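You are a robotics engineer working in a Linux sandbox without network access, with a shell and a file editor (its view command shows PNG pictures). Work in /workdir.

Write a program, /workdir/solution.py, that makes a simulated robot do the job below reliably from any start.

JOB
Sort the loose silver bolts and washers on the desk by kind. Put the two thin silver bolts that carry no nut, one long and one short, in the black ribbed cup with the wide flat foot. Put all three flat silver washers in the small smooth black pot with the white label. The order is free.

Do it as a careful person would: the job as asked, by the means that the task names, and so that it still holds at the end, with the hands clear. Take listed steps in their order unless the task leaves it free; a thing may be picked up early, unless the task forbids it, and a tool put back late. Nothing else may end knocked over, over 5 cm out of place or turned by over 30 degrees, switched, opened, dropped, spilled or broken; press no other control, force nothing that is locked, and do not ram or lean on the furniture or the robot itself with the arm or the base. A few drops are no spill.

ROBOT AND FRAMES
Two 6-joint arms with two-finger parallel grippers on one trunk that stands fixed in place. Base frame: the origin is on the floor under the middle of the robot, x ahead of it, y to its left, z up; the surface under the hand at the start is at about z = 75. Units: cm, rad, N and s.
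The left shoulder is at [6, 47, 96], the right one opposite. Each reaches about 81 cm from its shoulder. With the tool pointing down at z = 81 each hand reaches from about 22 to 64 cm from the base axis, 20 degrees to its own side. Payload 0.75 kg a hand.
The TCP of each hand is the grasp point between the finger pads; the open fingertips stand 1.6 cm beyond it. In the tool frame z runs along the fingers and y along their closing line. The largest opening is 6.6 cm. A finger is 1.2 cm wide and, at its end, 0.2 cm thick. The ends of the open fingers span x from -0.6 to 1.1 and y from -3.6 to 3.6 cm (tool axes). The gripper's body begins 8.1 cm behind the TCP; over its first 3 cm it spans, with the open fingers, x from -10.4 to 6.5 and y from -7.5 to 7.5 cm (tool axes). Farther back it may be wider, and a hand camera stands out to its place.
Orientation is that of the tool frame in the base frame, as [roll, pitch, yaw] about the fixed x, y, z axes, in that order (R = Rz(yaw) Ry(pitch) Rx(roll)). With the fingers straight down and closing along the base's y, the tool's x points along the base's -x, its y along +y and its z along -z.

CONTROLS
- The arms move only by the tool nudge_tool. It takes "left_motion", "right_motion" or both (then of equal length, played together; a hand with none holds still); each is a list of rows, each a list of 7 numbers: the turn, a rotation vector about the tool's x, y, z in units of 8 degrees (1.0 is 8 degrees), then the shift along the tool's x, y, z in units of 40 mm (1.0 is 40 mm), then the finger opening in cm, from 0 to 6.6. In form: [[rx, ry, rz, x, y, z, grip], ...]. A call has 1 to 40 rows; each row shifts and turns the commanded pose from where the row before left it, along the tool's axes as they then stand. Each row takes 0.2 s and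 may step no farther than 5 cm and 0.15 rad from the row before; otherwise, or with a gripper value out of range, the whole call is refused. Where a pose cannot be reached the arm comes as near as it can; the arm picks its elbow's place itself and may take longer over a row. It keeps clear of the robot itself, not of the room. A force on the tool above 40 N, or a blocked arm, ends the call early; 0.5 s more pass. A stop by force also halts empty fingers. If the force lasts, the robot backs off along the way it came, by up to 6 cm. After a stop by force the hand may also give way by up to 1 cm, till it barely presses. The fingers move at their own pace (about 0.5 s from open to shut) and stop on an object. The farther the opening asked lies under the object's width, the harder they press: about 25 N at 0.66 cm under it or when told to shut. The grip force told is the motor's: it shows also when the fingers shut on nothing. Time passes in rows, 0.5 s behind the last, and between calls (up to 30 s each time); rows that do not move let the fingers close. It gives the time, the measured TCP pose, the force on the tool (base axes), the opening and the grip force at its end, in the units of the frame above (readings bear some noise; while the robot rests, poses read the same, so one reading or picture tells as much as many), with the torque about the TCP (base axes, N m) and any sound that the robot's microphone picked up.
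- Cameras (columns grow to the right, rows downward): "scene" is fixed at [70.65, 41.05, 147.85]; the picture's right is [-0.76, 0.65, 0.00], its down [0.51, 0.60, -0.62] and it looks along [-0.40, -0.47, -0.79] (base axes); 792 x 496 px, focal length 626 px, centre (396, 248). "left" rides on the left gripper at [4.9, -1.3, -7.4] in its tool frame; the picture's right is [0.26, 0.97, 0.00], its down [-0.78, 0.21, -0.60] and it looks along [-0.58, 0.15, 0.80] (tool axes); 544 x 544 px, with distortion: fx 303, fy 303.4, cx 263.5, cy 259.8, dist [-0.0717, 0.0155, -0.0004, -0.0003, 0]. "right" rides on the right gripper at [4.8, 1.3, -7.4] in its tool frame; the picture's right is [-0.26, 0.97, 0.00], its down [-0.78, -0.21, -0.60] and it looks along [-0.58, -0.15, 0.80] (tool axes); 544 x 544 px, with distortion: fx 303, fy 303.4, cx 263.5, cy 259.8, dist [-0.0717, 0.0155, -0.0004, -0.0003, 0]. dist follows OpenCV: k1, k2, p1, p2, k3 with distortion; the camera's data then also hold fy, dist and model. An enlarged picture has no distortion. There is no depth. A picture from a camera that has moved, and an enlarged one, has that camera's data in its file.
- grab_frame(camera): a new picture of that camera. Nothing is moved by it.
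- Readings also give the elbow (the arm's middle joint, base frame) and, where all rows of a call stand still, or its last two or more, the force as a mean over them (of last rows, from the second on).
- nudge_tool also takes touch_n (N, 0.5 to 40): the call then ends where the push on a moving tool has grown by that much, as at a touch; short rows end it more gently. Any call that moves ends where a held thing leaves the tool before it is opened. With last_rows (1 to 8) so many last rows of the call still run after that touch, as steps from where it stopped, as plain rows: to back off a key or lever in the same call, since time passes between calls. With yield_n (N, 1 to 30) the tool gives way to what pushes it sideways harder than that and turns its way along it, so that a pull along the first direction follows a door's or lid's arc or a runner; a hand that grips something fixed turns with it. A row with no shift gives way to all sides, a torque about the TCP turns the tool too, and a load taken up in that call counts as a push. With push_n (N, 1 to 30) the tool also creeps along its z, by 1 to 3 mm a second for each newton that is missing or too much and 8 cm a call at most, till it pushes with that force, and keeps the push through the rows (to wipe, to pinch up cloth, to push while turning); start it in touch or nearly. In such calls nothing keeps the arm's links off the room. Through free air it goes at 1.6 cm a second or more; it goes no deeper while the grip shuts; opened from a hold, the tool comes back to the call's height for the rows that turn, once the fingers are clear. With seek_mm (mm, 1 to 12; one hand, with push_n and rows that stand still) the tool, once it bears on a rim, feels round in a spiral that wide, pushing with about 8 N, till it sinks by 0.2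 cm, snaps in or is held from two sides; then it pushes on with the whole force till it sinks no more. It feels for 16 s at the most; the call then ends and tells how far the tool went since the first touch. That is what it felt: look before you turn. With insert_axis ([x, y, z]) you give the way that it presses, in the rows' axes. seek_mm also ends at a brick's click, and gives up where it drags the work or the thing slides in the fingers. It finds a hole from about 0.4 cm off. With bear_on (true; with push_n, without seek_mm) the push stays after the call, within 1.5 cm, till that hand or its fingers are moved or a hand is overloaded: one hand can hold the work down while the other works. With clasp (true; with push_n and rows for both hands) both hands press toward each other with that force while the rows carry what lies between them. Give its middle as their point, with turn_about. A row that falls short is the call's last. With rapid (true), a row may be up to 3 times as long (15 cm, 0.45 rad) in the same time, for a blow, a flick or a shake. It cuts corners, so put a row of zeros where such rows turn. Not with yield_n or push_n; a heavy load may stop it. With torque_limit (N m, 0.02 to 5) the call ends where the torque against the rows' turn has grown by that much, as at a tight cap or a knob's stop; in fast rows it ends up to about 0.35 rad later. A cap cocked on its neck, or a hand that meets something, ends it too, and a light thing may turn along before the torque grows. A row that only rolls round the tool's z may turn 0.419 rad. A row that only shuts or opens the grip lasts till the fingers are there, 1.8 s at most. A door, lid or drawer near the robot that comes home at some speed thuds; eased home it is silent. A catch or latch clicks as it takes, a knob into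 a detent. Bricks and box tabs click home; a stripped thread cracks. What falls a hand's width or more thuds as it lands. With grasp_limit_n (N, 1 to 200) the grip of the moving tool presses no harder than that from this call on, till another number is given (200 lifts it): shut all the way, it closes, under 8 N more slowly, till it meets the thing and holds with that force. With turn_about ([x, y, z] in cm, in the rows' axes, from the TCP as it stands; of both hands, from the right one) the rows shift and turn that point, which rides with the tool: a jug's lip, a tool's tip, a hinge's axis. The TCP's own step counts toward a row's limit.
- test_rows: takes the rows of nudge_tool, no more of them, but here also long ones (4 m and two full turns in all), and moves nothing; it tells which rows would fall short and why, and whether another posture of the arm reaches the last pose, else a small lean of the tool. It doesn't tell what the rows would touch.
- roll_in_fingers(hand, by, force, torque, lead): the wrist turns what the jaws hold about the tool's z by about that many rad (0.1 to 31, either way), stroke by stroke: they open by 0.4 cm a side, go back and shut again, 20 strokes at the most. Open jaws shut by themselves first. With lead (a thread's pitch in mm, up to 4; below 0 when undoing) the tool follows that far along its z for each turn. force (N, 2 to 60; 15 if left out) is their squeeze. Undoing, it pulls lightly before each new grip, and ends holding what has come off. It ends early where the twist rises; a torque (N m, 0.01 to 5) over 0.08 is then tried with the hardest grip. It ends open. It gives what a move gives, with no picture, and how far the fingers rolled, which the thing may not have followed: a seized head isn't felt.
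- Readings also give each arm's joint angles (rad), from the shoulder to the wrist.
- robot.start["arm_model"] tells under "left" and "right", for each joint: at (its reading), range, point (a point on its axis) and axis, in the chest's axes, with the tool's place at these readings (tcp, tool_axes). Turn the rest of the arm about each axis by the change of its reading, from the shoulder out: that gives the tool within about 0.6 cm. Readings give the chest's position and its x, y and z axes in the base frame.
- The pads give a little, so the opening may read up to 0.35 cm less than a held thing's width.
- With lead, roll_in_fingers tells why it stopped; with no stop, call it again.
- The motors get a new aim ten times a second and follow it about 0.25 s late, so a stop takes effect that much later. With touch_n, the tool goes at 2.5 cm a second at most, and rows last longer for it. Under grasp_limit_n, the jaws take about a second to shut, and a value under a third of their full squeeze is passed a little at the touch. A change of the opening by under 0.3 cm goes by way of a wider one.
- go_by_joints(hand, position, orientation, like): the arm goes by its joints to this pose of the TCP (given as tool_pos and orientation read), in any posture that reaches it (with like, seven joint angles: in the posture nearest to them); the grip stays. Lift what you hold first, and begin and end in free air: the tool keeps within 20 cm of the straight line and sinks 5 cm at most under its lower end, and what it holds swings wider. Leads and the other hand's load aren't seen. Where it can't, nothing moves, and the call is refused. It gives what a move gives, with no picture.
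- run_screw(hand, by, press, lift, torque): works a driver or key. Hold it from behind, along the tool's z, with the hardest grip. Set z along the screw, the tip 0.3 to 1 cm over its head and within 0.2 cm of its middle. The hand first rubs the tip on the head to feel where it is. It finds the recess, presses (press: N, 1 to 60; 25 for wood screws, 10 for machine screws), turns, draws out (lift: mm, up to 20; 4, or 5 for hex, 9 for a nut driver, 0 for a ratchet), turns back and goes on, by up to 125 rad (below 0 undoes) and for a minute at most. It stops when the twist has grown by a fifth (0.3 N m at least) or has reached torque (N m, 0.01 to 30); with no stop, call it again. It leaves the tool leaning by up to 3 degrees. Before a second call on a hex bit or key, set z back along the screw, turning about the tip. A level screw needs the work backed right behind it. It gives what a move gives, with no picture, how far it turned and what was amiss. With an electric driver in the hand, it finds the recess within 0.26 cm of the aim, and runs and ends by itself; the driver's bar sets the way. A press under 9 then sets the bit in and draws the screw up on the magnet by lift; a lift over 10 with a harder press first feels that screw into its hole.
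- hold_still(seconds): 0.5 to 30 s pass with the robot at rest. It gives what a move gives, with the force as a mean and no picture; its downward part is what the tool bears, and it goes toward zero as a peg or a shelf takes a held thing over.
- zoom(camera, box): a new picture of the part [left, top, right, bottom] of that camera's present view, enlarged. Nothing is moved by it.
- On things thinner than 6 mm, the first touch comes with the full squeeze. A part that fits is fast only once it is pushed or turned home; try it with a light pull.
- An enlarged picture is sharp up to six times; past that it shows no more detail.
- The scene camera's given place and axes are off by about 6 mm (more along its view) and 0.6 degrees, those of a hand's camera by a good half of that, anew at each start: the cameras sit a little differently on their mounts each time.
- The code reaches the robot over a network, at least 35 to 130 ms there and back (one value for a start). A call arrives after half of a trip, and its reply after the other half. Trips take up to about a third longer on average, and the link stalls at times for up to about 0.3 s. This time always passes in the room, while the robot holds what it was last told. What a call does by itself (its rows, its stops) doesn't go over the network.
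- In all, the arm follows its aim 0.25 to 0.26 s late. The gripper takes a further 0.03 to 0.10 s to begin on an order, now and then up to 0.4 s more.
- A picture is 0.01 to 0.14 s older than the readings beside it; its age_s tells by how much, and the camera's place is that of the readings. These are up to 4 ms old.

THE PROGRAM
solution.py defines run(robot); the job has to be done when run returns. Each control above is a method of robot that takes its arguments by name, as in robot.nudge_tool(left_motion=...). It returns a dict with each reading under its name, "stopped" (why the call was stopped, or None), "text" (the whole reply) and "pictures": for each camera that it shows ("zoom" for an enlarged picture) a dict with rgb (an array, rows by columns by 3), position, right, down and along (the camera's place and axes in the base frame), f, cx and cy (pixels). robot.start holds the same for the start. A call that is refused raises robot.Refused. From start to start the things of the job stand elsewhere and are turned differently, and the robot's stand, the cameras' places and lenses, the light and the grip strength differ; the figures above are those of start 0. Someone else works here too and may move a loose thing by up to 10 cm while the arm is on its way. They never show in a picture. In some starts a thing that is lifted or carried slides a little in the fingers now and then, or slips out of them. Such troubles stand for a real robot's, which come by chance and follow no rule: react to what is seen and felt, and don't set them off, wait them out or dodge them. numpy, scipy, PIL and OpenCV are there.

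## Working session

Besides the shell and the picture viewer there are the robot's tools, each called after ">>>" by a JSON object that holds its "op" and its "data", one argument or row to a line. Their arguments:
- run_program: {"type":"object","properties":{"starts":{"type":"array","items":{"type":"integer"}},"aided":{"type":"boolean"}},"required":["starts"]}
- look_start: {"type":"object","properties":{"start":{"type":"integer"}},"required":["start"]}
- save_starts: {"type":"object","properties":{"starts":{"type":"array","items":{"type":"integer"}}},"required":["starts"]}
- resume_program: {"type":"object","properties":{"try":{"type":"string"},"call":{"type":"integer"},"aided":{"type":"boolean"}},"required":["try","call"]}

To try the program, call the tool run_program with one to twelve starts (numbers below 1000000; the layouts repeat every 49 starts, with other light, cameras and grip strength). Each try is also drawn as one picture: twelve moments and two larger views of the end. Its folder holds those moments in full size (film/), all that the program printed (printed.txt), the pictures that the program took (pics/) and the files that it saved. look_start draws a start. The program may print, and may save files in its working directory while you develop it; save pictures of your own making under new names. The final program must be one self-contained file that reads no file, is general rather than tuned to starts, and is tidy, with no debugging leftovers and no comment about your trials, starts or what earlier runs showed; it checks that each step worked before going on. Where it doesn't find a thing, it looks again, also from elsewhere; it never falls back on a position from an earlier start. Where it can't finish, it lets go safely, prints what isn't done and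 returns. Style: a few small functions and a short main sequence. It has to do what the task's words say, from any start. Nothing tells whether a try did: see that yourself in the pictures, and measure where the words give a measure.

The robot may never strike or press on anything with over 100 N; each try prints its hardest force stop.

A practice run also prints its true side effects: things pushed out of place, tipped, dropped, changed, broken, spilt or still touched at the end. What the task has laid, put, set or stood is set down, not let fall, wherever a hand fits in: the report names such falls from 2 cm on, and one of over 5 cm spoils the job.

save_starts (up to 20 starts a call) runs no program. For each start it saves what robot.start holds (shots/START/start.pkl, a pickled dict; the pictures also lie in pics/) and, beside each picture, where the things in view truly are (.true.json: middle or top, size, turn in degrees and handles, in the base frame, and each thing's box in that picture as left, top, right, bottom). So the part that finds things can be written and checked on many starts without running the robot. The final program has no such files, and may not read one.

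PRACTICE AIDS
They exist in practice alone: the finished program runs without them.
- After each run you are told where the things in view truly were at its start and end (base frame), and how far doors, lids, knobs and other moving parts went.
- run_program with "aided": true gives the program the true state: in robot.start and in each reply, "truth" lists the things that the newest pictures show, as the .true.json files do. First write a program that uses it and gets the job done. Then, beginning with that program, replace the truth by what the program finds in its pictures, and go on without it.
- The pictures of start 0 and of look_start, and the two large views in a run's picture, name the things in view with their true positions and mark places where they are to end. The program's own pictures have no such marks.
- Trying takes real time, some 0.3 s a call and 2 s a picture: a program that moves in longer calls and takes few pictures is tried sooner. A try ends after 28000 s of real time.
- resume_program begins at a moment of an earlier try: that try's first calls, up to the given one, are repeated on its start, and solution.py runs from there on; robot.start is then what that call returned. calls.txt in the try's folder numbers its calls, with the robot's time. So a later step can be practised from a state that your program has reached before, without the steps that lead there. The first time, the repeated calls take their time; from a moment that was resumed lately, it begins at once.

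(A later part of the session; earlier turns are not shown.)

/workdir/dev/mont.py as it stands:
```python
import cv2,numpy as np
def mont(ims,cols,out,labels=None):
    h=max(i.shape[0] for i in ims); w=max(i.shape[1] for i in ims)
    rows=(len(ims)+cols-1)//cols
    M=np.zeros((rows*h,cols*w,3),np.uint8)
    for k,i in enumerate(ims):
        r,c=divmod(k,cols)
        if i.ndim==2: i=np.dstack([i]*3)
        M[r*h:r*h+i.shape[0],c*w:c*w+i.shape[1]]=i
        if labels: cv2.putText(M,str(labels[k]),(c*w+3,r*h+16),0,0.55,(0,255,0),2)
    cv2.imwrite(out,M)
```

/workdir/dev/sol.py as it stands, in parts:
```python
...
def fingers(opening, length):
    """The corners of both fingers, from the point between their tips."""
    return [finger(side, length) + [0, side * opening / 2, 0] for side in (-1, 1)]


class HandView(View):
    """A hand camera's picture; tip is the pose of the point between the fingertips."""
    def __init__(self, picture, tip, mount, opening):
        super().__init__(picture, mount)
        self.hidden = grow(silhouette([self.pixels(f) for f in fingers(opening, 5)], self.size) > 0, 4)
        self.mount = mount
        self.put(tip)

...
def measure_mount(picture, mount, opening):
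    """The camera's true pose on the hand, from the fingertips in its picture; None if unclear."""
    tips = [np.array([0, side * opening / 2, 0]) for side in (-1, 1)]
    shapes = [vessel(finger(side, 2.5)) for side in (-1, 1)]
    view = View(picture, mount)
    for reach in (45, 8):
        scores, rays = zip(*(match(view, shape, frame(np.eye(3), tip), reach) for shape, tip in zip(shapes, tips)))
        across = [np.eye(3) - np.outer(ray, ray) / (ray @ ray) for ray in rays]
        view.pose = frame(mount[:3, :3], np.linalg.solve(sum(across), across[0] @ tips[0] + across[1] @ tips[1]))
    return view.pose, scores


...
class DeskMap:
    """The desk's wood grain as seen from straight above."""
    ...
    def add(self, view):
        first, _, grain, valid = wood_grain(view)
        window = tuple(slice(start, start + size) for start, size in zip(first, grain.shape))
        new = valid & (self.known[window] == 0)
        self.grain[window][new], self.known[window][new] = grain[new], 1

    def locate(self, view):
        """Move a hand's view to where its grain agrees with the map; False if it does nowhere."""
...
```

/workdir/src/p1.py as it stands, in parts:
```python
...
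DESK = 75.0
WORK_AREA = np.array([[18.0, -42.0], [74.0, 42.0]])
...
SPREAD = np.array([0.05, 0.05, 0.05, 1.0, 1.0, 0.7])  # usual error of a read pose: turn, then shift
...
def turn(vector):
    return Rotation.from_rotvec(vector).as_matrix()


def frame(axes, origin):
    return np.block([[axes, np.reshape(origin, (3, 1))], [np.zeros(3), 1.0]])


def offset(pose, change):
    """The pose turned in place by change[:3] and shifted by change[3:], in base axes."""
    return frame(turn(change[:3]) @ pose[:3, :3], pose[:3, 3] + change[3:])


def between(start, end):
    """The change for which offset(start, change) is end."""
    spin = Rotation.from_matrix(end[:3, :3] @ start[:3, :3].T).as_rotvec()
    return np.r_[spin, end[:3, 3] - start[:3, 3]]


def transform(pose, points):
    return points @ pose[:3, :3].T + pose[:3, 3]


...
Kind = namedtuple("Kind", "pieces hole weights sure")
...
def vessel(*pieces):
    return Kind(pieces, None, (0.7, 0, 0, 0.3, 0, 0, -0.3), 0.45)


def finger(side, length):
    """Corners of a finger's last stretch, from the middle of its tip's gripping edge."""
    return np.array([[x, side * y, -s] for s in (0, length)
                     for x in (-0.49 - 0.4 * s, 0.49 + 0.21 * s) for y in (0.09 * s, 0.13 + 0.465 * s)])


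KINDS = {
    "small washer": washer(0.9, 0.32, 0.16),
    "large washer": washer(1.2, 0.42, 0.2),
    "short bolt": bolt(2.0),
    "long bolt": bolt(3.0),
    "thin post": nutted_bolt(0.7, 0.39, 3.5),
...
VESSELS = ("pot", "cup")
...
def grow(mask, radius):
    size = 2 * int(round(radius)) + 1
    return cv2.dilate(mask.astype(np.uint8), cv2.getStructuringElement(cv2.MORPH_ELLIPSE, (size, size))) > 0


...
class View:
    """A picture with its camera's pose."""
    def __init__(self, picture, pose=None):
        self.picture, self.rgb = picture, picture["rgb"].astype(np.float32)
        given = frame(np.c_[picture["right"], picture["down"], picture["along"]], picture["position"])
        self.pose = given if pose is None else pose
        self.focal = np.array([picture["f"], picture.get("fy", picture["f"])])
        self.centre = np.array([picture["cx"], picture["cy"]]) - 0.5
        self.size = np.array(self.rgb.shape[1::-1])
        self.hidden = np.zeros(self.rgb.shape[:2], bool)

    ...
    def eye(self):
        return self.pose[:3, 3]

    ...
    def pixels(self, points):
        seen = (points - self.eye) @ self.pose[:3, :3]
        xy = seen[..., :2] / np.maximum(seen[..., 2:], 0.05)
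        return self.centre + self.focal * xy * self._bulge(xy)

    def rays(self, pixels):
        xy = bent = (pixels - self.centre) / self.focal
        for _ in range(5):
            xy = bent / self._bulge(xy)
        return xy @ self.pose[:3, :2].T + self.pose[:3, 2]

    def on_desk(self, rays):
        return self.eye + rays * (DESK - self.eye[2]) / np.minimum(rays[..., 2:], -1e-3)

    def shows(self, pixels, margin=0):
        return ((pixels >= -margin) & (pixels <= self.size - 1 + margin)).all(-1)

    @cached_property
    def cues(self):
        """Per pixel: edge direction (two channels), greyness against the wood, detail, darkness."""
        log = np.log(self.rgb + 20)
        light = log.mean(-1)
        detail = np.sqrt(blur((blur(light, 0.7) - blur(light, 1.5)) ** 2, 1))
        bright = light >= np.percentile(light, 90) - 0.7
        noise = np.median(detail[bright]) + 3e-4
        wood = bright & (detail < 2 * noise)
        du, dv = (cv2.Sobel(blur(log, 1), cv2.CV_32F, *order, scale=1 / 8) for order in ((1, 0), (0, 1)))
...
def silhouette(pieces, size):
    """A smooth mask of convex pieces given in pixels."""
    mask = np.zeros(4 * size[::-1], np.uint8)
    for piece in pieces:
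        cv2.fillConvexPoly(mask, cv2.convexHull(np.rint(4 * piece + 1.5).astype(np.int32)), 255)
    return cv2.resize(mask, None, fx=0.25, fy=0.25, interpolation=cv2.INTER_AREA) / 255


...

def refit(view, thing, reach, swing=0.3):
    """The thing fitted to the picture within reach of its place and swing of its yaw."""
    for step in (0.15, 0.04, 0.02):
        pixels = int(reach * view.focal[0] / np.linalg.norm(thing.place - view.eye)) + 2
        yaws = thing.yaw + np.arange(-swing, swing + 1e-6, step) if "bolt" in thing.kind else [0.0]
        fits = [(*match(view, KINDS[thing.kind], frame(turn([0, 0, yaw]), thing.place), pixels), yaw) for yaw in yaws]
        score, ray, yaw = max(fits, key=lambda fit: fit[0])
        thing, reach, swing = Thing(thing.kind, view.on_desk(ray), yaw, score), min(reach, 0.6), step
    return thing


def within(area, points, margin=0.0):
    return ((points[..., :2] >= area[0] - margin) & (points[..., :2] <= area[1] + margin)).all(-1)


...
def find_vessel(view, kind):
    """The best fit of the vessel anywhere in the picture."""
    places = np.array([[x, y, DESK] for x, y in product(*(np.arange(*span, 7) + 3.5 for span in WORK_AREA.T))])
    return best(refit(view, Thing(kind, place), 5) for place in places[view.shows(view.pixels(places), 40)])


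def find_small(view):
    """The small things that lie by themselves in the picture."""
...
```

```bash
cd /workdir; cat > src/p3.py <<'E'


# ---------------------------------------------------------------- arms

TIP = frame(np.eye(3), [0.36, 0, 1.6])  # the point between the fingertips, from the TCP
DOWN = np.diag([-1.0, 1.0, -1.0])
HAND_LENGTH, ARM_LENGTH, WRIST_REACH = 21.6, 60.6, 56.5
TRAVEL, CARRY = 7.5, 4.7  # fingertip heights over the desk: empty, and with a part


class Trouble(Exception):
    """A step did not work."""


def lifted(pose, height):
    return offset(pose, np.array([0, 0, 0, 0, 0, height]))


def at_height(pose, height):
    return lifted(pose, DESK + height - pose[2, 3])


class Arm:
    """One arm. Poses are those of the point between the fingertips."""

    def __init__(self, robot, side, desk):
        self.robot, self.side, self.desk = robot, side, desk
        self.shoulder = np.add(robot.start["arm_model"][side]["point"][1], robot.start["chest position"])
        self.bias = np.zeros(6)  # from the read pose to the true one
        self._read(robot.start)
        self._restart()
        self.opening = self.width
        self.given_mount = np.linalg.inv(self.reading) @ View(robot.start["pictures"][side]).pose
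        self.mount = None

    @property
    def tip(self):
        return offset(self.reading, self.bias)

    def _read(self, reply):
        axes = Rotation.from_euler("xyz", reply[f"{self.side}_orientation"]).as_matrix()
        self.reading = frame(axes, reply[f"{self.side}_tool_pos"]) @ TIP
        self.width = reply[f"{self.side}_grip_width"]

    def _restart(self):
        self.aim = self.command = self.reading
        self.trim, self.lead = np.zeros(6), 0.0

    def _wrist(self, pose):
        return pose[:3, 3] - HAND_LENGTH * pose[:3, 2] - self.shoulder

    def _row(self, aim):
        """The next row toward this pose. The shoulder is led by what its friction holds back."""
        wrists = np.array([self._wrist(self.aim), self._wrist(aim)])
        spans = np.linalg.norm(wrists, axis=1)
        before, after = np.arcsin(wrists[:, 2] / spans) + np.arccos(np.minimum(spans / ARM_LENGTH, 1))
        axis = np.cross(wrists[1], [0, 0, 1])
        out = np.linalg.norm(axis)
        self.lead = np.clip(self.lead + np.clip(3 * (after - before), -0.03, 0.03), -0.011, 0.0005 * out)
        spin = turn(self.lead * axis / out)
        command = frame(spin, self.shoulder - spin @ self.shoulder) @ aim
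        step = between(np.eye(4), TIP @ np.linalg.inv(self.command) @ command @ np.linalg.inv(TIP))
        self.aim, self.command = aim, command
        return np.r_[np.degrees(step[:3]) / 8, step[3:] / 4, self.opening].tolist()

    def _play(self, aims, **options):
        reply = self.robot.nudge_tool(**{f"{self.side}_motion": [self._row(aim) for aim in aims]}, **options)
        self._read(reply)
        if reply["stopped"]:
            self._restart()
            raise Trouble(f"the {self.side} arm stopped: {reply['stopped']}")

    def move(self, goal):
        """Go straight toward the goal, once."""
        start, change = self.aim, between(self.aim, offset(offset(goal, -self.bias), self.trim))
        count = int(max(np.linalg.norm(change[:3]) / 0.1, np.linalg.norm(change[3:]) / 2)) + 1
        aims = [offset(start, change * min(step / count, 1)) for step in range(1, count + 2)]
        for first in range(0, len(aims), 40):
            self._play(aims[first:first + 40])

    def settle(self, goal, tolerance):
        """Go to the goal and work off what the soft joints leave over."""
        for _ in range(8):
            self.move(goal)
            error = between(self.tip, goal)
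            if max(5 * np.linalg.norm(error[:2]), np.linalg.norm(error[3:])) < tolerance:
                break
            self.trim = np.clip(self.trim + 0.8 * error, -1.5 * SPREAD, 1.5 * SPREAD)
        if np.linalg.norm(error[3:]) > tolerance + 0.4:
            raise Trouble(f"the {self.side} hand fell short")

    def touch_down(self, goal):
        """Sink at the goal until the desk holds the fingertips back."""
        for height in np.arange(0.15, -1.2, -0.15):
            self.move(lifted(goal, height))
            if height < -0.2 and self.tip[2, 3] > goal[2, 3] + height + 0.3:
                return
        raise Trouble(f"the {self.side} hand did not feel the desk")

    def grip(self, opening):
        self.opening = opening
        self._play([self.aim] * 6, grasp_limit_n=12)

    def bearing(self, place):
        return np.arctan2(*(place - self.shoulder)[1::-1])

    def posture(self, place, twist=0.0):
        """The most upright pose at the place that the arm reaches, twisted about the vertical."""
        bearing = self.bearing(place)
        for lean in np.arange(0, 1.2, 0.01):
            pose = frame(turn([0, 0, bearing]) @ turn([0, -lean, 0]) @ turn([0, 0, twist]) @ DOWN, place)
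            if np.linalg.norm(self._wrist(offset(pose, -self.bias))) < WRIST_REACH:
                break
        return pose

    def calibrate(self):
        """Learn how the camera sits on the hand, with the fingertips seen against the desk."""
        self.opening = 4.0
        for x, y in ((38, 15), (38, 25), (46, 20), (32, 10)):
            self.move(self.posture(np.array([x, np.copysign(y, self.shoulder[1]), DESK + 15])))
            picture = self.robot.zoom(camera=self.side, box=[126, 70, 398, 342])["pictures"]["zoom"]
            self.mount = measure_mount(picture, self.given_mount, self.width)
            if self.mount is not None:
                return
        self.mount = self.given_mount

    def look(self):
        """A picture from the hand. Where it fits the desk's map, it also corrects the hand's pose."""
        picture = self.robot.grab_frame(camera=self.side)["pictures"][self.side]
        self.reading = View(picture).pose @ np.linalg.inv(self.given_mount)
        view = HandView(picture, self.tip, self.mount, self.width)
        if self.desk.locate(view):
            self.bias = between(self.reading, view.tip)
            self.desk.add(view)
        return view

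    def sight(self, thing, reach):
        """The thing as the hand's camera now sees it, within reach of where it was."""
        seen = refit(self.look(), thing, reach)
        if seen.score < KINDS[thing.kind].sure - 0.05:
            raise Trouble(f"the {thing.kind} is not where it was seen")
        return seen

    def park(self):
        side = np.sign(self.shoulder[1])
        goal = frame(turn([0, 0, -0.5 * side]) @ DOWN, [17, 20 * side, 102])
        if self.tip[2, 3] < DESK + TRAVEL - 1:
            self.move(at_height(self.tip, TRAVEL))
        if np.linalg.norm(between(self.reading, goal)[3:]) > 5:
            self.move(offset(goal, self.bias))
E
cat > src/p4.py <<'E'


# ---------------------------------------------------------------- the job

HOME = {"small washer": "pot", "large washer": "pot", "short bolt": "cup", "long bolt": "cup"}
WIDTH = {"small washer": 1.8, "large washer": 2.4, "short bolt": 0.6, "long bolt": 0.6}


def apart(one, other):
    return np.linalg.norm((one - other)[..., :2], axis=-1)


def extent(thing):
    """The thing's radius and height."""
    corners = np.vstack(KINDS[thing.kind].pieces)
    return apart(corners, 0).max(), corners[:, 2].max()


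def scene_views(robot):
    """The scene camera's whole picture, and enlarged overlapping parts of it that show the desk."""
    whole = View(robot.grab_frame(camera="scene")["pictures"]["scene"])
    size, tiles = np.rint(0.4 * whole.size), []
    for where in product((0, 0.5, 1), repeat=2):
        corner = np.rint((whole.size - size) * where)
        samples = corner + size * list(product((0.2, 0.5, 0.8), repeat=2))
        if within(WORK_AREA, whole.on_desk(whole.rays(samples))).any():
            box = np.r_[corner, corner + size].astype(int).tolist()
            tiles.append(View(robot.zoom(camera="scene", box=box)["pictures"]["zoom"]))
    return whole, tiles


def survey(robot, desk):
    whole, tiles = scene_views(robot)
    vessels = [find_vessel(whole, kind) for kind in VESSELS]
    found = []
    for tile in tiles:
        desk.add(tile)
        tile.hide([piece + thing.place for thing in vessels for piece in KINDS[thing.kind].pieces], 6)
        found += find_small(tile)
    things = vessels
    for thing in sorted(found, key=lambda thing: -thing.score):
        if thing.score > KINDS[thing.kind].sure and all(apart(thing.place, other.place) > 1.5 for other in things):
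            things.append(thing)
    return things


def lean(pose):
    return np.arccos(min(-pose[2, 2], 1))


def crowding(pose, opening, others):
    """How deep the open fingers at this pose would come into the room round other things."""
    corners = transform(pose, np.vstack([np.vstack(fingers(opening, length)) for length in (1, 2, 3, 4)]))
    depths = [radius + 0.7 - apart(corners[corners[:, 2] < DESK + height + 1], other.place).min()
              for other in others for radius, height in [extent(other)]]
    return max(depths + [0])


def plan_grasp(arm, part, things):
    """The cost and the pose of this arm's best grasp of the part, fingertips on the desk."""
    opening, plans = WIDTH[part.kind] + 1.2, []
    for twist in np.radians(np.arange(-100, 101, 5)):
        pose = arm.posture(part.place + [0, 0, CARRY], twist)
        tips = np.vstack(fingers(opening, 0)) @ pose[:3, :3].T
        pose[2, 3] = DESK - tips[:, 2].min()
        if "bolt" in part.kind:
            axis = turn([0, 0, part.yaw])[:, 0]
            pose[:3, 3] += 0.2 * axis
            cost = 2 * abs(pose[2, 1]) + 15 * (pose[:3, 1] @ axis) ** 2
        else:
            pose[:2, 3] += pose[:2, 0] * np.clip(-2 * pose[2, 0], -0.4, 0.4)  # the tips' lower end grips
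            cost = 10 * abs(pose[2, 1])
        others = [thing for thing in things if thing is not part]
        plans.append((cost + lean(pose) + 0.05 * abs(twist) + crowding(pose, opening, others), pose))
    return min(plans, key=lambda plan: plan[0])


def check_hold(arm, part):
    if not max(0.8 * WIDTH[part.kind] - 0.35, 0.15) < arm.width < WIDTH[part.kind] + 0.6:
        raise Trouble(f"the {part.kind} is not in the fingers")


def pick(arm, part, pose):
    """Close in on the part, looking again on the way down, then grip and lift it."""
    arm.opening = WIDTH[part.kind] + 1.2
    arm.move(lifted(pose, TRAVEL))
    for height, tolerance, reach in ((4.5, 0.6, 1.5), (1.6, 0.2, 0.6)):
        seen = arm.sight(part, reach)
        pose, part = offset(pose, np.r_[0, 0, seen.yaw - part.yaw, seen.place - part.place]), seen
        arm.settle(lifted(pose, height / 3), tolerance / 2)
    arm.touch_down(pose)
    arm.grip(0)
    check_hold(arm, part)
    arm.settle(lifted(pose, CARRY), 0.4)
    check_hold(arm, part)


def put_in(arm, part, home):
    """Carry the part over its vessel, lower it in and let go."""
    over = arm.posture(home.place + [0, 0, CARRY])
    toward = turn([0, 0, arm.bearing(home.place)])[:, 0]
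    arm.settle(offset(over, np.r_[0, 0, 0, -4 * toward]), 0.4)
    home = arm.sight(home, 3)
    arm.settle(arm.posture(home.place + [0, 0, CARRY]), 0.3)
    home = arm.sight(home, 1)
    over = arm.posture(home.place + [0, 0, CARRY])
    rim = extent(home)[1]
    arm.settle(at_height(over, rim + 0.3), 0.15)
    arm.settle(at_height(over, rim - 1.3), 0.25)
    check_hold(arm, part)
    arm.grip(WIDTH[part.kind] + (0.8 if "bolt" in part.kind else 0.35))
    arm.move(at_height(over, TRAVEL))


def run(robot):
    desk = DeskMap()
    arms = [Arm(robot, side, desk) for side in ("left", "right")]
    for arm in arms:
        arm.calibrate()
        arm.park()
    things = survey(robot, desk)
    left = Counter(pot=3, cup=2)
    for part in [thing for thing in things if thing.kind in HOME]:
        home = next(thing for thing in things if thing.kind == HOME[part.kind])
        if left[home.kind] == 0:
            continue
        left[home.kind] -= 1
        arm = min(arms, key=lambda arm: plan_grasp(arm, part, things)[0] + 0.5 * lean(arm.posture(home.place)))
        for other in arms:
            if other is not arm:
                other.park()
        try:
            pick(arm, part, plan_grasp(arm, part, things)[1])
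            put_in(arm, part, home)
        except Trouble as trouble:
            print(trouble)
            arm.park()
    for arm in arms:
        arm.park()
E
python3 - <<'E'
s=open('src/p2.py').read()
s=s.replace('''        self.hidden = grow(silhouette([self.pixels(f) for f in fingers(opening, 5)], self.size) > 0, 4)
''','''        self.hide(fingers(opening, 5), 4)
''')
s=s.replace("shapes = [vessel(finger(side, 2.5)) for side in (-1, 1)]","shapes = [Kind([finger(side, 2.5)], None, (0.7, 0, 0, 0.3, 0, 0, 0), 0.5) for side in (-1, 1)]")
s=s.replace("for reach in (45, 8):","for reach in (80, 8):")
s=s.replace('''    return view.pose, scores
''','''    miss = np.linalg.norm(across[0] @ (tips[0] - view.eye))
    return view.pose if min(scores) > shapes[0].sure and miss < 0.1 else None
''')
open('src/p2.py','w').write(s)
s=open('src/p1.py').read()
s=s.replace('''    @cached_property
    def cues''','''    def hide(self, pieces, margin):
        """Leave out what these convex bodies cover."""
        outlines = [self.pixels(piece).clip(-2 * self.size, 3 * self.size) for piece in pieces]
        self.hidden |= grow(silhouette(outlines, self.size) > 0, margin)

    @cached_property
    def cues''')
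s=s.replace('''        given = frame(np.c_[picture["right"], picture["down"], picture["along"]], picture["position"])
        self.pose = given if pose is None else pose
''','''        axes = Rotation.from_matrix(np.c_[picture["right"], picture["down"], picture["along"]]).as_matrix()
        self.pose = frame(axes, picture["position"]) if pose is None else pose
''')
s=s.replace("for step in (0.15, 0.04, 0.02):","for step in (0.26, 0.08, 0.025):").replace("swing=0.3","swing=0.26").replace("min(reach, 0.6), step","min(reach, 0.6), 0.62 * step")
open('src/p1.py','w').write(s)
E
cat > src/dbg.py <<'E'


# ======== development hooks
import pickle, time, traceback, builtins
np.set_printoptions(precision=2, suppress=True, linewidth=200)
LOG = []; TRUTH = {}; CALLS = [0]; SPY = False
def log(*a): builtins.print(*a, file=open('dbg.txt', 'a'))
def print(*a): builtins.print(*a); log('PRINT', *a)
def fmt(t): return '%s %s %d %.2f' % (t.kind, t.place, np.degrees(t.yaw), t.score)
class Spy:
    def __init__(s, r): s._r = r; s.start = r.start; s.Refused = r.Refused
    def __getattr__(s, n):
        def f(**k):
            r = getattr(s._r, n)(**k); s.last = r; CALLS[0] += 1
            if n in ('zoom', 'grab_frame'):
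                LOG.append(dict(n=CALLS[0], cam=k['camera'], box=k.get('box'), pic=list(r['pictures'].values())[0], truth=r.get('truth')))
            if r.get('stopped'): log('STOP', r['text'][:600])
            elif n == 'nudge_tool' and any(w in r['text'] for w in ('sound', 'thud', 'short')): log('TEXT', r['text'][:900])
            return r
        return f
def wrap(owner, name, after):
    g = globals()
    if owner is None and name not in g: return
    old = getattr(owner, name) if owner else g[name]
    def new(*a, **k):
        r = old(*a, **k); after(r, *a, **k); return r
    setattr(owner, name, new) if owner else g.__setitem__(name, new)
def _mv(r, s, goal, *a, **k):
    e = between(goal, s.tip)
    log('  %d' % CALLS[0], s.side[0], 'goal', goal[:3, 3], 'lean %d' % np.degrees(lean(goal)), 'err', e[3:], np.degrees(e[:3]).round(1), 'trim', s.trim[3:], 'lead %d' % (s.lead * 1000), 'F', s.robot.last[s.side + '_wrist_force'], 'w', s.width)
def spy(s, tag):
    if not SPY: return
    s.robot.zoom(camera=s.side, box=[172, 110, 352, 290]); LOG[-1]['tag'] = 'spy ' + tag
    v = View(s.robot.start['pictures']['scene']); c = np.clip(v.pixels(s.tip[:3, 3]) - [66, 41], 0, v.size - [132, 83]).astype(int)
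    s.robot.zoom(camera='scene', box=[int(x) for x in (*c, *(c + [132, 83]))]); LOG[-1]['tag'] = 'spy ' + tag
def _look(v, s, *a, **k):
    LOG[-1].update(tag='look', tip=v.tip, mount=v.mount, width=s.width, reading=s.reading)
    log(' LOOK %d' % CALLS[0], s.side, 'q %.2f A %d' % (v.quality, v.area), *v.rounds, 'bias', np.degrees(s.bias[:3]), s.bias[3:], 'tip', v.tip[:3, 3])
def _grip(r, s, o): log(' GRIP %d' % CALLS[0], o, 'w', s.width, 'f', s.robot.last[s.side + '_grip_force'], 'tip', s.tip[:3, 3]); spy(s, 'grip %.1f %.2f' % (o, s.width))
wrap(Arm, 'move', _mv); wrap(Arm, 'look', _look); wrap(Arm, 'grip', _grip)
wrap(Arm, 'touch_down', lambda r, s, *a: spy(s, 'touch'))
wrap(Arm, 'sight', lambda r, s, t, *a: log(' SIGHT', fmt(r), 'moved', r.place - t.place))
wrap(None, 'measure_mount', lambda r, p, m, o: log('MOUNT', None if r is None else r[:3, 3] - m[:3, 3]))
wrap(None, 'survey', lambda r, *a, **k: log('SURVEY %d' % CALLS[0], *['\n   ' + fmt(t) for t in r]))
wrap(None, 'pick', lambda r, s, p, *a: (log('PICKED', fmt(p)), spy(s, 'lifted')))
wrap(None, 'put_in', lambda r, s, p, *a: (log('PUT', fmt(p)), spy(s, 'put')))
_run = run
def run(robot):
    t = time.process_time()
    try: _run(Spy(robot))
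    except Exception: print(traceback.format_exc())
    log('CPU', time.process_time() - t)
    pickle.dump(LOG, open('log.pkl', 'wb'))
E
cat > build.sh <<'E'
#!/bin/bash
cd /workdir
cat src/p1.py src/p2.py src/p3.py src/p4.py > dev/sol.py
if [ "$1" = final ]; then cp dev/sol.py solution.py; else cat dev/sol.py src/dbg.py > solution.py; fi
[ "$1" = spy ] && echo "SPY = True" >> solution.py
python3 -c "import solution" && wc -l solution.py
E
chmod +x build.sh; ./build.sh spy
```

```text
763 solution.py
```

>>> {"op": "run_program", "data": {
  "starts": [0],
  "aided": true
}}

```text
start 0: the program ran to its end; ended at 234 s after 174 calls; force stops 0; side effects: big bolt was pushed out of place; bolt long is still touched; picture: runs/006_start0/film.png
truly, at the start (base frame, cm): long six-millimetre bolt middle [48.3, 20.4, 75.4], turned -21.0 degrees; ribbed end cap middle [55.7, 18.9, 76.2], turned 1.0 degrees; short six-millimetre bolt middle [45.1, 8.9, 75.4], turned -104.0 degrees; eight-millimetre washer middle [45.1, 1.3, 75.1], turned 113.0 degrees; small black pot middle [54.8, -7.6, 76.7], turned -94.0 degrees; six-millimetre washer middle [44.4, -4.2, 75.1], turned 124.0 degrees; six-millimetre washer middle [48.1, -22.2, 75.1], turned 108.0 degrees; vented controller lid middle [60.9, 32.8, 78.4], turned -61.0 degrees; black controller box middle [61.6, 33.1, 76.6], turned -69.0 degrees; yellow bolt middle [56.5, -24.0, 76.8], turned -78.0 degrees; yellow nut middle [56.5, -24.0, 76.4], turned -78.0 degrees; big silver bolt middle [60.0, -30.0, 77.1], turned -78.0 degrees; big silver nut middle [60.0, -30.0, 76.5], turned -78.0 degrees; medium spanner middle [68.0, -17.0, 75.4], turned -28.0 degrees
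truly, at the end (base frame, cm): long six-millimetre bolt middle [17.5, 21.5, 102.7], turned -29.0 degrees; ribbed end cap middle [55.7, 18.9, 76.2], turned 1.0 degrees; short six-millimetre bolt middle [45.1, 8.9, 75.4], turned -104.0 degrees; eight-millimetre washer middle [54.4, -8.0, 75.5], turned -77.0 degrees; small black pot middle [53.8, -7.2, 76.7], turned -100.0 degrees; six-millimetre washer middle [54.0, -7.3, 75.8], turned 113.0 degrees
the right arm stopped: stopped in row 3 (right hand): the held thing left the tool; the commanded pose is now the measured one
the cup is not where it was seen
the right arm stopped: stopped in row 4 (right hand): the held thing left the tool; the commanded pose is now the measured one
```

```bash
cd /workdir; cut -c1-190 runs/006_start0/dbg.txt | head -90; grep -E "SIGHT|PRINT|PICK|PUT|GRIP" runs/006_start0/dbg.txt | tail -32
cat > dev/spy.py <<'E'
import sys,pickle,cv2,numpy as np
from mont import mont
L=[e for e in pickle.load(open(f'runs/{sys.argv[1]}/log.pkl','rb')) if e.get('tag','').startswith('spy')]
if len(sys.argv)>2: L=[e for e in L if int(sys.argv[2])<=e['n']<=int(sys.argv[3])]
ims=[];lab=[]
for a,b in zip(L[::2],L[1::2]):
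    ims.append(np.vstack([cv2.resize(a['pic']['rgb'],(220,220),interpolation=cv2.INTER_AREA),cv2.resize(b['pic']['rgb'][40:456,146:646],(220,183),interpolation=cv2.INTER_AREA)])[...,::-1]);lab.append('%d '%a['n']+a['tag'][4:])
mont(ims[:21],7,'dev/a.png',lab)
E
python3 dev/spy.py 006_start0
```

```text
  1 l goal [38. 15. 90.] lean 0 err [0.25 0.04 0.28] [-0.3 -0.4  0.3] trim [0. 0. 0.] lead -11 F [1.6, -1.4, 6.3] w 4.0
MOUNT [0.08 0.08 0.09]
  3 l goal [ 17.  20. 102.] lean 0 err [ 0.16 -0.06  0.05] [-0.2 -0.6 -0. ] trim [0. 0. 0.] lead 14 F [6.4, -12.2, 1.6] w 4.0
  4 r goal [ 38. -15.  90.] lean 0 err [-0.    0.29  0.4 ] [ 0.4 -0.4  0. ] trim [0. 0. 0.] lead -11 F [-0.2, 1.0, 4.6] w 4.0
MOUNT [ 0.2  -0.1   0.25]
  6 r goal [ 17. -20. 102.] lean 0 err [0.24 0.24 0.11] [ 0.5 -0.3 -0.2] trim [0. 0. 0.] lead 14 F [5.9, 13.5, 4.1] w 4.0
SURVEY 15 
   pot [53.91 -7.64 75.  ] 0 0.78 
   cup [54.98 18.53 75.  ] 0 0.97 
   large washer [44.21  0.94 75.  ] 0 0.86 
   small washer [43.44 -4.59 75.  ] 0 0.84 
   small washer [ 47.  -22.7  75. ] 0 0.82 
   short bolt [47.12 20.26 75.  ] -25 0.82 
   short bolt [ 58.16 -33.11  75.  ] 99 0.79 
   short bolt [44.25  8.57 75.  ] -104 0.71 
   thin post [ 55.46 -24.62  75.  ] 0 0.62 
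   long bolt [22.57 -7.33 75.  ] 99 0.47
  16 r goal [43.97  0.64 82.62] lean 13 err [-0.36 -0.14 -0.36] [-0.3  0.5 -0.2] trim [0. 0. 0.] lead -11 F [-17.8, -21.2, 0.3] w 3.59
 LOOK 17 right q 0.82 A 333 0.8 0.82 bias [ 1.12  3.34 -0.81] [-0.85 -0.94  0.46] tip [42.75 -0.46 82.74]
 SIGHT large washer [44.16  0.91 75.  ] 0 0.79 moved [-0.05 -0.03  0.  ]
  18 r goal [43.92  0.6  76.62] lean 13 err [-0.1 -0.3 -0.3] [-0.6  0.5  0.1] trim [0. 0. 0.] lead -11 F [-15.6, -22.4, 4.4] w 3.59
  19 r goal [43.92  0.6  76.62] lean 13 err [-0.   -0.09 -0.21] [-0.2  0.1  0. ] trim [0.08 0.24 0.24] lead -2 F [-12.6, -18.1, 1.8] w 3.59
 LOOK 20 right q 0.76 A 155 0.76 bias [ 1.01  3.2  -1.02] [-0.8  -0.98  0.3 ] tip [43.94  0.45 76.28]
 SIGHT large washer [44.17  0.96 75.  ] 0 0.71 moved [0.02 0.06 0.  ]
  21 r goal [43.93  0.66 75.65] lean 13 err [0.06 0.03 0.1 ] [ 0.2 -0.2 -0.4] trim [0.08 0.24 0.24] lead -11 F [-9.9, -12.2, 5.3] w 3.59
  22 r goal [43.93  0.66 75.65] lean 13 err [ 0.04 -0.02 -0.11] [ 0.1 -0.  -0. ] trim [0.03 0.21 0.16] lead -11 F [-15.0, -20.3, 4.1] w 3.59
  23 r goal [43.93  0.66 75.65] lean 13 err [ 0.03  0.01 -0.11] [ 0.1 -0.   0.1] trim [0.   0.23 0.25] lead -8 F [-8.8, -12.0, 1.8] w 3.59
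  24 r goal [43.93  0.66 75.65] lean 13 err [-0.02 -0.    0.02] [-0.1  0.2  0.1] trim [-0.02  0.22  0.34] lead -5 F [-16.4, -21.2, 2.4] w 3.59
  25 r goal [43.93  0.66 75.27] lean 13 err [0.02 0.06 0.08] [-0.1  0.2  0.1] trim [-0.02  0.22  0.34] lead -11 F [-17.8, -23.5, 4.4] w 3.59
  26 r goal [43.93  0.66 75.12] lean 13 err [-0.03  0.11  0.23] [-0.1  0.2 -0. ] trim [-0.02  0.22  0.34] lead -11 F [-12.3, -16.8, 5.1] w 3.59
  27 r goal [43.93  0.66 74.97] lean 13 err [-0.01  0.11  0.35] [-0.1  0.2 -0. ] trim [-0.02  0.22  0.34] lead -11 F [-13.7, -17.4, 6.3] w 3.59
  28 r goal [43.93  0.66 74.82] lean 13 err [0.03 0.16 0.49] [ 0.1 -0.  -0. ] trim [-0.02  0.22  0.34] lead -11 F [-7.4, -11.0, 7.3] w 3.59
 GRIP 31 0 w 2.27 f 12.4 tip [44.09  0.99 75.33]
  34 r goal [43.93  0.66 79.82] lean 13 err [-0.23  0.1  -0.41] [-0.4  0.4 -0.1] trim [-0.02  0.22  0.34] lead 28 F [-1.1, -1.8, -8.3] w 2.27
  35 r goal [43.93  0.66 79.82] lean 13 err [-0.11  0.1  -0.09] [-0.2  0.1  0.3] trim [0.16 0.14 0.67] lead 28 F [2.0, 4.2, -6.9] w 2.27
PICKED large washer [44.21  0.94 75.  ] 0 0.86
  38 r goal [ 50.82 -10.17  79.7 ] lean 17 err [0.04 0.16 0.41] [ 0.4 -0.1  0.3] trim [0.16 0.14 0.67] lead 26 F [20.1, 17.8, -6.1] w 2.27
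  39 r goal [ 50.82 -10.17  79.7 ] lean 17 err [0.03 0.02 0.28] [ 0.3 -0.2 -0. ] trim [0.13 0.01 0.34] lead 11 F [-1.6, -1.6, -3.1] w 2.27
 LOOK 40 right q 0.84 A 198 0.84 bias [ 1.26  2.76 -1.63] [-0.89 -1.11  0.16] tip [ 50.78 -10.29  79.85]
 SIGHT pot [53.83 -8.21 75.  ] 0 0.48 moved [-0.09 -0.57  0.  ]
STOP time_s: 70.7
left_tool_pos: [17.21, 20.01, 103.86]
left_orientation: [-3.14, 0.019, 2.637]
left_wrist_force: [0.9, -5.1, 5.1]
left_wrist_torque: [0.33, 0.12, -0.05]
left_grip_width: 4.0
left_grip_force: 0.1
left_joint angles: [1.183, -0.229, 0.0, 1.89, -0.009, 1.463, 0.679]
left_elbow: [5.61, 47.9, 126.6]
right_tool_pos: [54.43, -7.15, 81.34]
right_orientation: [-3.087, 0.312, -2.419]
right_wrist_force: [9.0, 7.7, 0.8]
right_wrist_torque: [-0.07, 0.21, 0.03]
right_grip_width: 0.35
right_grip_force: 0.0
right_joint angles: [0.703, 0.942, 0.0, 0.915, -0.059, 0.972, 0.014]
right_elbow: [27.22, -2
PRINT the right arm stopped: stopped in row 3 (right hand): the held thing left the tool; the commanded pose is now the measured one
  42 r goal [53.71 -8.23 82.5 ] lean 16 err [-0.31 -0.14 -0.38] [-0.3  0.7 -0.1] trim [0. 0. 0.] lead 28 F [-1.6, -0.7, -9.0] w 0.0
  43 r goal [ 16.11 -21.11 102.16] lean 3 err [0.03 0.06 0.25] [ 0.7 -1.4  0.1] trim [0. 0. 0.] lead 14 F [6.5, 14.2, 3.4] w 0.0
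  44 r goal [43.34 -4.7  82.53] lean 4 err [-0.22 -0.04 -0.01] [ 0.  -0.2 -0.1] trim [0. 0. 0.] lead -11 F [-18.5, -21.5, 0.3] w 3.0
 LOOK 45 right q 0.83 A 375 0.83 0.83 bias [ 1.38  3.4  -0.94] [-1.   -0.97  0.45] tip [42.99 -4.58 82.8 ]
 SIGHT small washer [43.53 -4.53 75.  ] 0 0.78 moved [0.09 0.06 0.  ]
  46 r goal [43.43 -4.64 76.53] lean 4 err [0.1  0.23 0.65] [ 0.5 -0.3  0.3] trim [0. 0. 0.] lead -11 F [0.2, 2.4, 5.2] w 3.0
  47 r goal [43.43 -4.64 76.53] lean 4 err [0.05 0.04 0.08] [ 0.2 -0.1  0. ] trim [-0.08 -0.19 -0.52] lead -11 F [-0.2, 0.6, 5.2] w 3.0
 LOOK 48 right q 0.79 A 181 0.79 bias [ 1.24  3.36 -1.21] [-1.   -0.93  0.43] tip [43.48 -4.55 76.56]
 SIGHT small washer [43.46 -4.58 75.  ] 0 0.79 moved [-0.07 -0.05  0.  ]
  49 r goal [43.37 -4.69 75.57] lean 4 err [-0.   -0.01  0.26] [-0.  -0.  -0.2] trim [-0.08 -0.19 -0.52] lead -11 F [4.2, 5.7, 5.6] w 3.0
  50 r goal [43.37 -4.69 75.57] lean 4 err [-0.09 -0.12 -0.27] [-0.3  0.2 -0.2] trim [-0.08 -0.18 -0.73] lead -11 F [-11.9, -13.3, 6.1] w 3.0
  51 r goal [43.37 -4.69 75.57] lean 4 err [ 0.05  0.01 -0.28] [ 0.  -0.1  0.1] trim [-0.01 -0.08 -0.51] lead -1 F [5.6, 7.1, 3.1] w 3.0
  52 r goal [43.37 -4.69 75.57] lean 4 err [-0.06 -0.12 -0.25] [-0.2  0.1 -0. ] trim [-0.05 -0.09 -0.29] lead 10 F [-2.2, -1.6, -3.7] w 3.0
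  53 r goal [43.37 -4.69 75.57] lean 4 err [-0.07 -0.12 -0.21] [-0.3  0.2  0.1] trim [ 0.    0.01 -0.08] lead 18 F [-4.9, -6.9, -5.2] w 3.0
  54 r goal [43.37 -4.69 75.57] lean 4 err [0.07 0.07 0.03] [ 0.2 -0.2  0.1] trim [0.06 0.11 0.09] lead 27 F [15.7, 17.6, -7.8] w 3.0
  55 r goal [43.37 -4.69 75.57] lean 4 err [0.04 0.   0.08] [-0.  -0.   0.1] trim [-0.    0.06  0.06] lead 26 F [3.9, 2.8, -8.5] w 3.0
  56 r goal [43.37 -4.69 75.18] lean 4 err [0.13 0.14 0.5 ] [ 0.4 -0.3  0. ] trim [-0.    0.06  0.06] lead 6 F [-4.4, -5.9, -0.9] w 3.0
  57 r goal [43.37 -4.69 75.03] lean 4 err [0.11 0.09 0.54] [ 0.3 -0.3 -0.1] trim [-0.    0.06  0.06] lead -1 F [-9.4, -11.0, 2.0] w 3.0
  58 r goal [43.37 -4.69 74.88] lean 4 err [0.15 0.15 0.68] [ 0.5 -0.5  0. ] trim [-0.    0.06  0.06] lead -9 F [-1.5, -2.8, 4.6] w 3.0
  59 r goal [43.37 -4.69 74.73] lean 4 err [0.17 0.2  0.57] [ 0.5 -0.5  0. ] trim [-0.    0.06  0.06] lead -11 F [-1.0, -2.4, 7.5] w 3.0
 GRIP 62 0 w 1.67 f 12.2 tip [43.59 -4.52 75.31]
  65 r goal [43.37 -4.69 79.73] lean 4 err [-0.15 -0.1  -0.18] [-0.   0.2 -0.1] trim [-0.    0.06  0.06] lead 27 F [-2.2, -1.4, -8.6] w 1.67
PICKED small washer [43.44 -4.59 75.  ] 0 0.84
  68 r goal [ 50.82 -10.17  79.7 ] lean 17 err [0.01 0.23 0.14] [ 0.2 -0.   0. ] trim [-0.    0.06  0.06] lead 26 F [18.8, 17.4, -5.5] w 1.67
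 LOOK 69 right q 0.82 A 219 0.82 0.82 bias [ 1.37  2.71 -1.6 ] [-0.87 -1.18  0.15] tip [ 50.92 -10.2   79.57]
 SIGHT pot [53.54 -8.   75.  ] 0 0.46 moved [-0.38 -0.37  0.  ]
  70 r goal [53.54 -8.   79.7 ] lean 16 err [-0.21 -0.01  0.17] [ 0.2  0.1 -0.4] trim [-0.    0.06  0.06] lead -11 F [-22.9, -19.1, 2.5] w 1.67
 LOOK 71 right q 0.81 A 205 0.81 bias [ 1.49  2.94 -1.01] [-0.91 -1.17  0.22] tip [53.26 -8.   79.95]
 SIGHT pot [53.56 -7.94 75.  ] 0 0.67 moved [0.03 0.06 0.  ]
  72 r goal [53.56 -7.94 78.8 ] lean 16 err [-0.09 -0.01  0.33] [ 0.2  0.1 -0.1] trim [-0.    0.06  0.06] lead -11 F [-12.2, -11.5, 4.0] w 1.67
  73 r goal [53.56 -7.94 78.8 ] lean 16 err [-0.08  0.01  0.07] [ 0.2  0.1 -0.1] trim [ 0.07  0.07 -0.2 ] lead -11 F [-15.4, -13.8, 3.8] w 1.67
  74 r goal [53.56 -7.94 77.2 ] lean 16 err [0.03 0.16 0.24] [ 0.4 -0.1 -0.2] trim [ 0.07  0.07 -0.2 ] lead -11 F [-4.4, -5.1, 5.0] w 1.67
 SIGHT large washer [44.16  0.91 75.  ] 0 0.79 moved [-0.05 -0.03  0.  ]
 SIGHT large washer [44.17  0.96 75.  ] 0 0.71 moved [0.02 0.06 0.  ]
 GRIP 31 0 w 2.27 f 12.4 tip [44.09  0.99 75.33]
PICKED large washer [44.21  0.94 75.  ] 0 0.86
 SIGHT pot [53.83 -8.21 75.  ] 0 0.48 moved [-0.09 -0.57  0.  ]
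PRINT the right arm stopped: stopped in row 3 (right hand): the held thing left the tool; the commanded pose is now the measured one
 SIGHT small washer [43.53 -4.53 75.  ] 0 0.78 moved [0.09 0.06 0.  ]
 SIGHT small washer [43.46 -4.58 75.  ] 0 0.79 moved [-0.07 -0.05  0.  ]
 GRIP 62 0 w 1.67 f 12.2 tip [43.59 -4.52 75.31]
PICKED small washer [43.44 -4.59 75.  ] 0 0.84
 SIGHT pot [53.54 -8.   75.  ] 0 0.46 moved [-0.38 -0.37  0.  ]
 SIGHT pot [53.56 -7.94 75.  ] 0 0.67 moved [0.03 0.06 0.  ]
 GRIP 76 2.15 w 2.13 f 0.1 tip [53.6  -7.82 77.  ]
PUT small washer [43.44 -4.59 75.  ] 0 0.84
 SIGHT small washer [ 47.04 -22.64  75.  ] 0 0.87 moved [0.04 0.06 0.  ]
 SIGHT small washer [ 47.07 -22.63  75.  ] 0 0.87 moved [0.04 0.01 0.  ]
 GRIP 96 0 w 1.7 f 11.9 tip [ 47.4  -23.17  75.24]
PICKED small washer [ 47.  -22.7  75. ] 0 0.82
 SIGHT pot [52.91 -7.5  75.  ] 0 0.47 moved [-1.01  0.14  0.  ]
 SIGHT pot [52.91 -7.5  75.  ] 0 0.68 moved [0. 0. 0.]
 GRIP 116 2.15 w 2.16 f 0.1 tip [53.01 -7.61 77.17]
PUT small washer [ 47.  -22.7  75. ] 0 0.82
 SIGHT short bolt [47.94 20.04 75.  ] -23 0.72 moved [ 0.82 -0.22  0.  ]
 SIGHT short bolt [47.86 20.05 75.  ] -20 0.70 moved [-0.08  0.01  0.  ]
 GRIP 143 0 w 0.49 f 13.4 tip [48.25 19.7  75.28]
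PICKED short bolt [47.12 20.26 75.  ] -25 0.82
PRINT the cup is not where it was seen
 SIGHT short bolt [ 58.78 -30.21  75.  ] 125 0.46 moved [0.61 2.9  0.  ]
 SIGHT short bolt [ 58.97 -29.27  75.  ] 98 0.46 moved [0.2  0.93 0.  ]
PRINT the right arm stopped: stopped in row 4 (right hand): the held thing left the tool; the commanded pose is now the measured one
```

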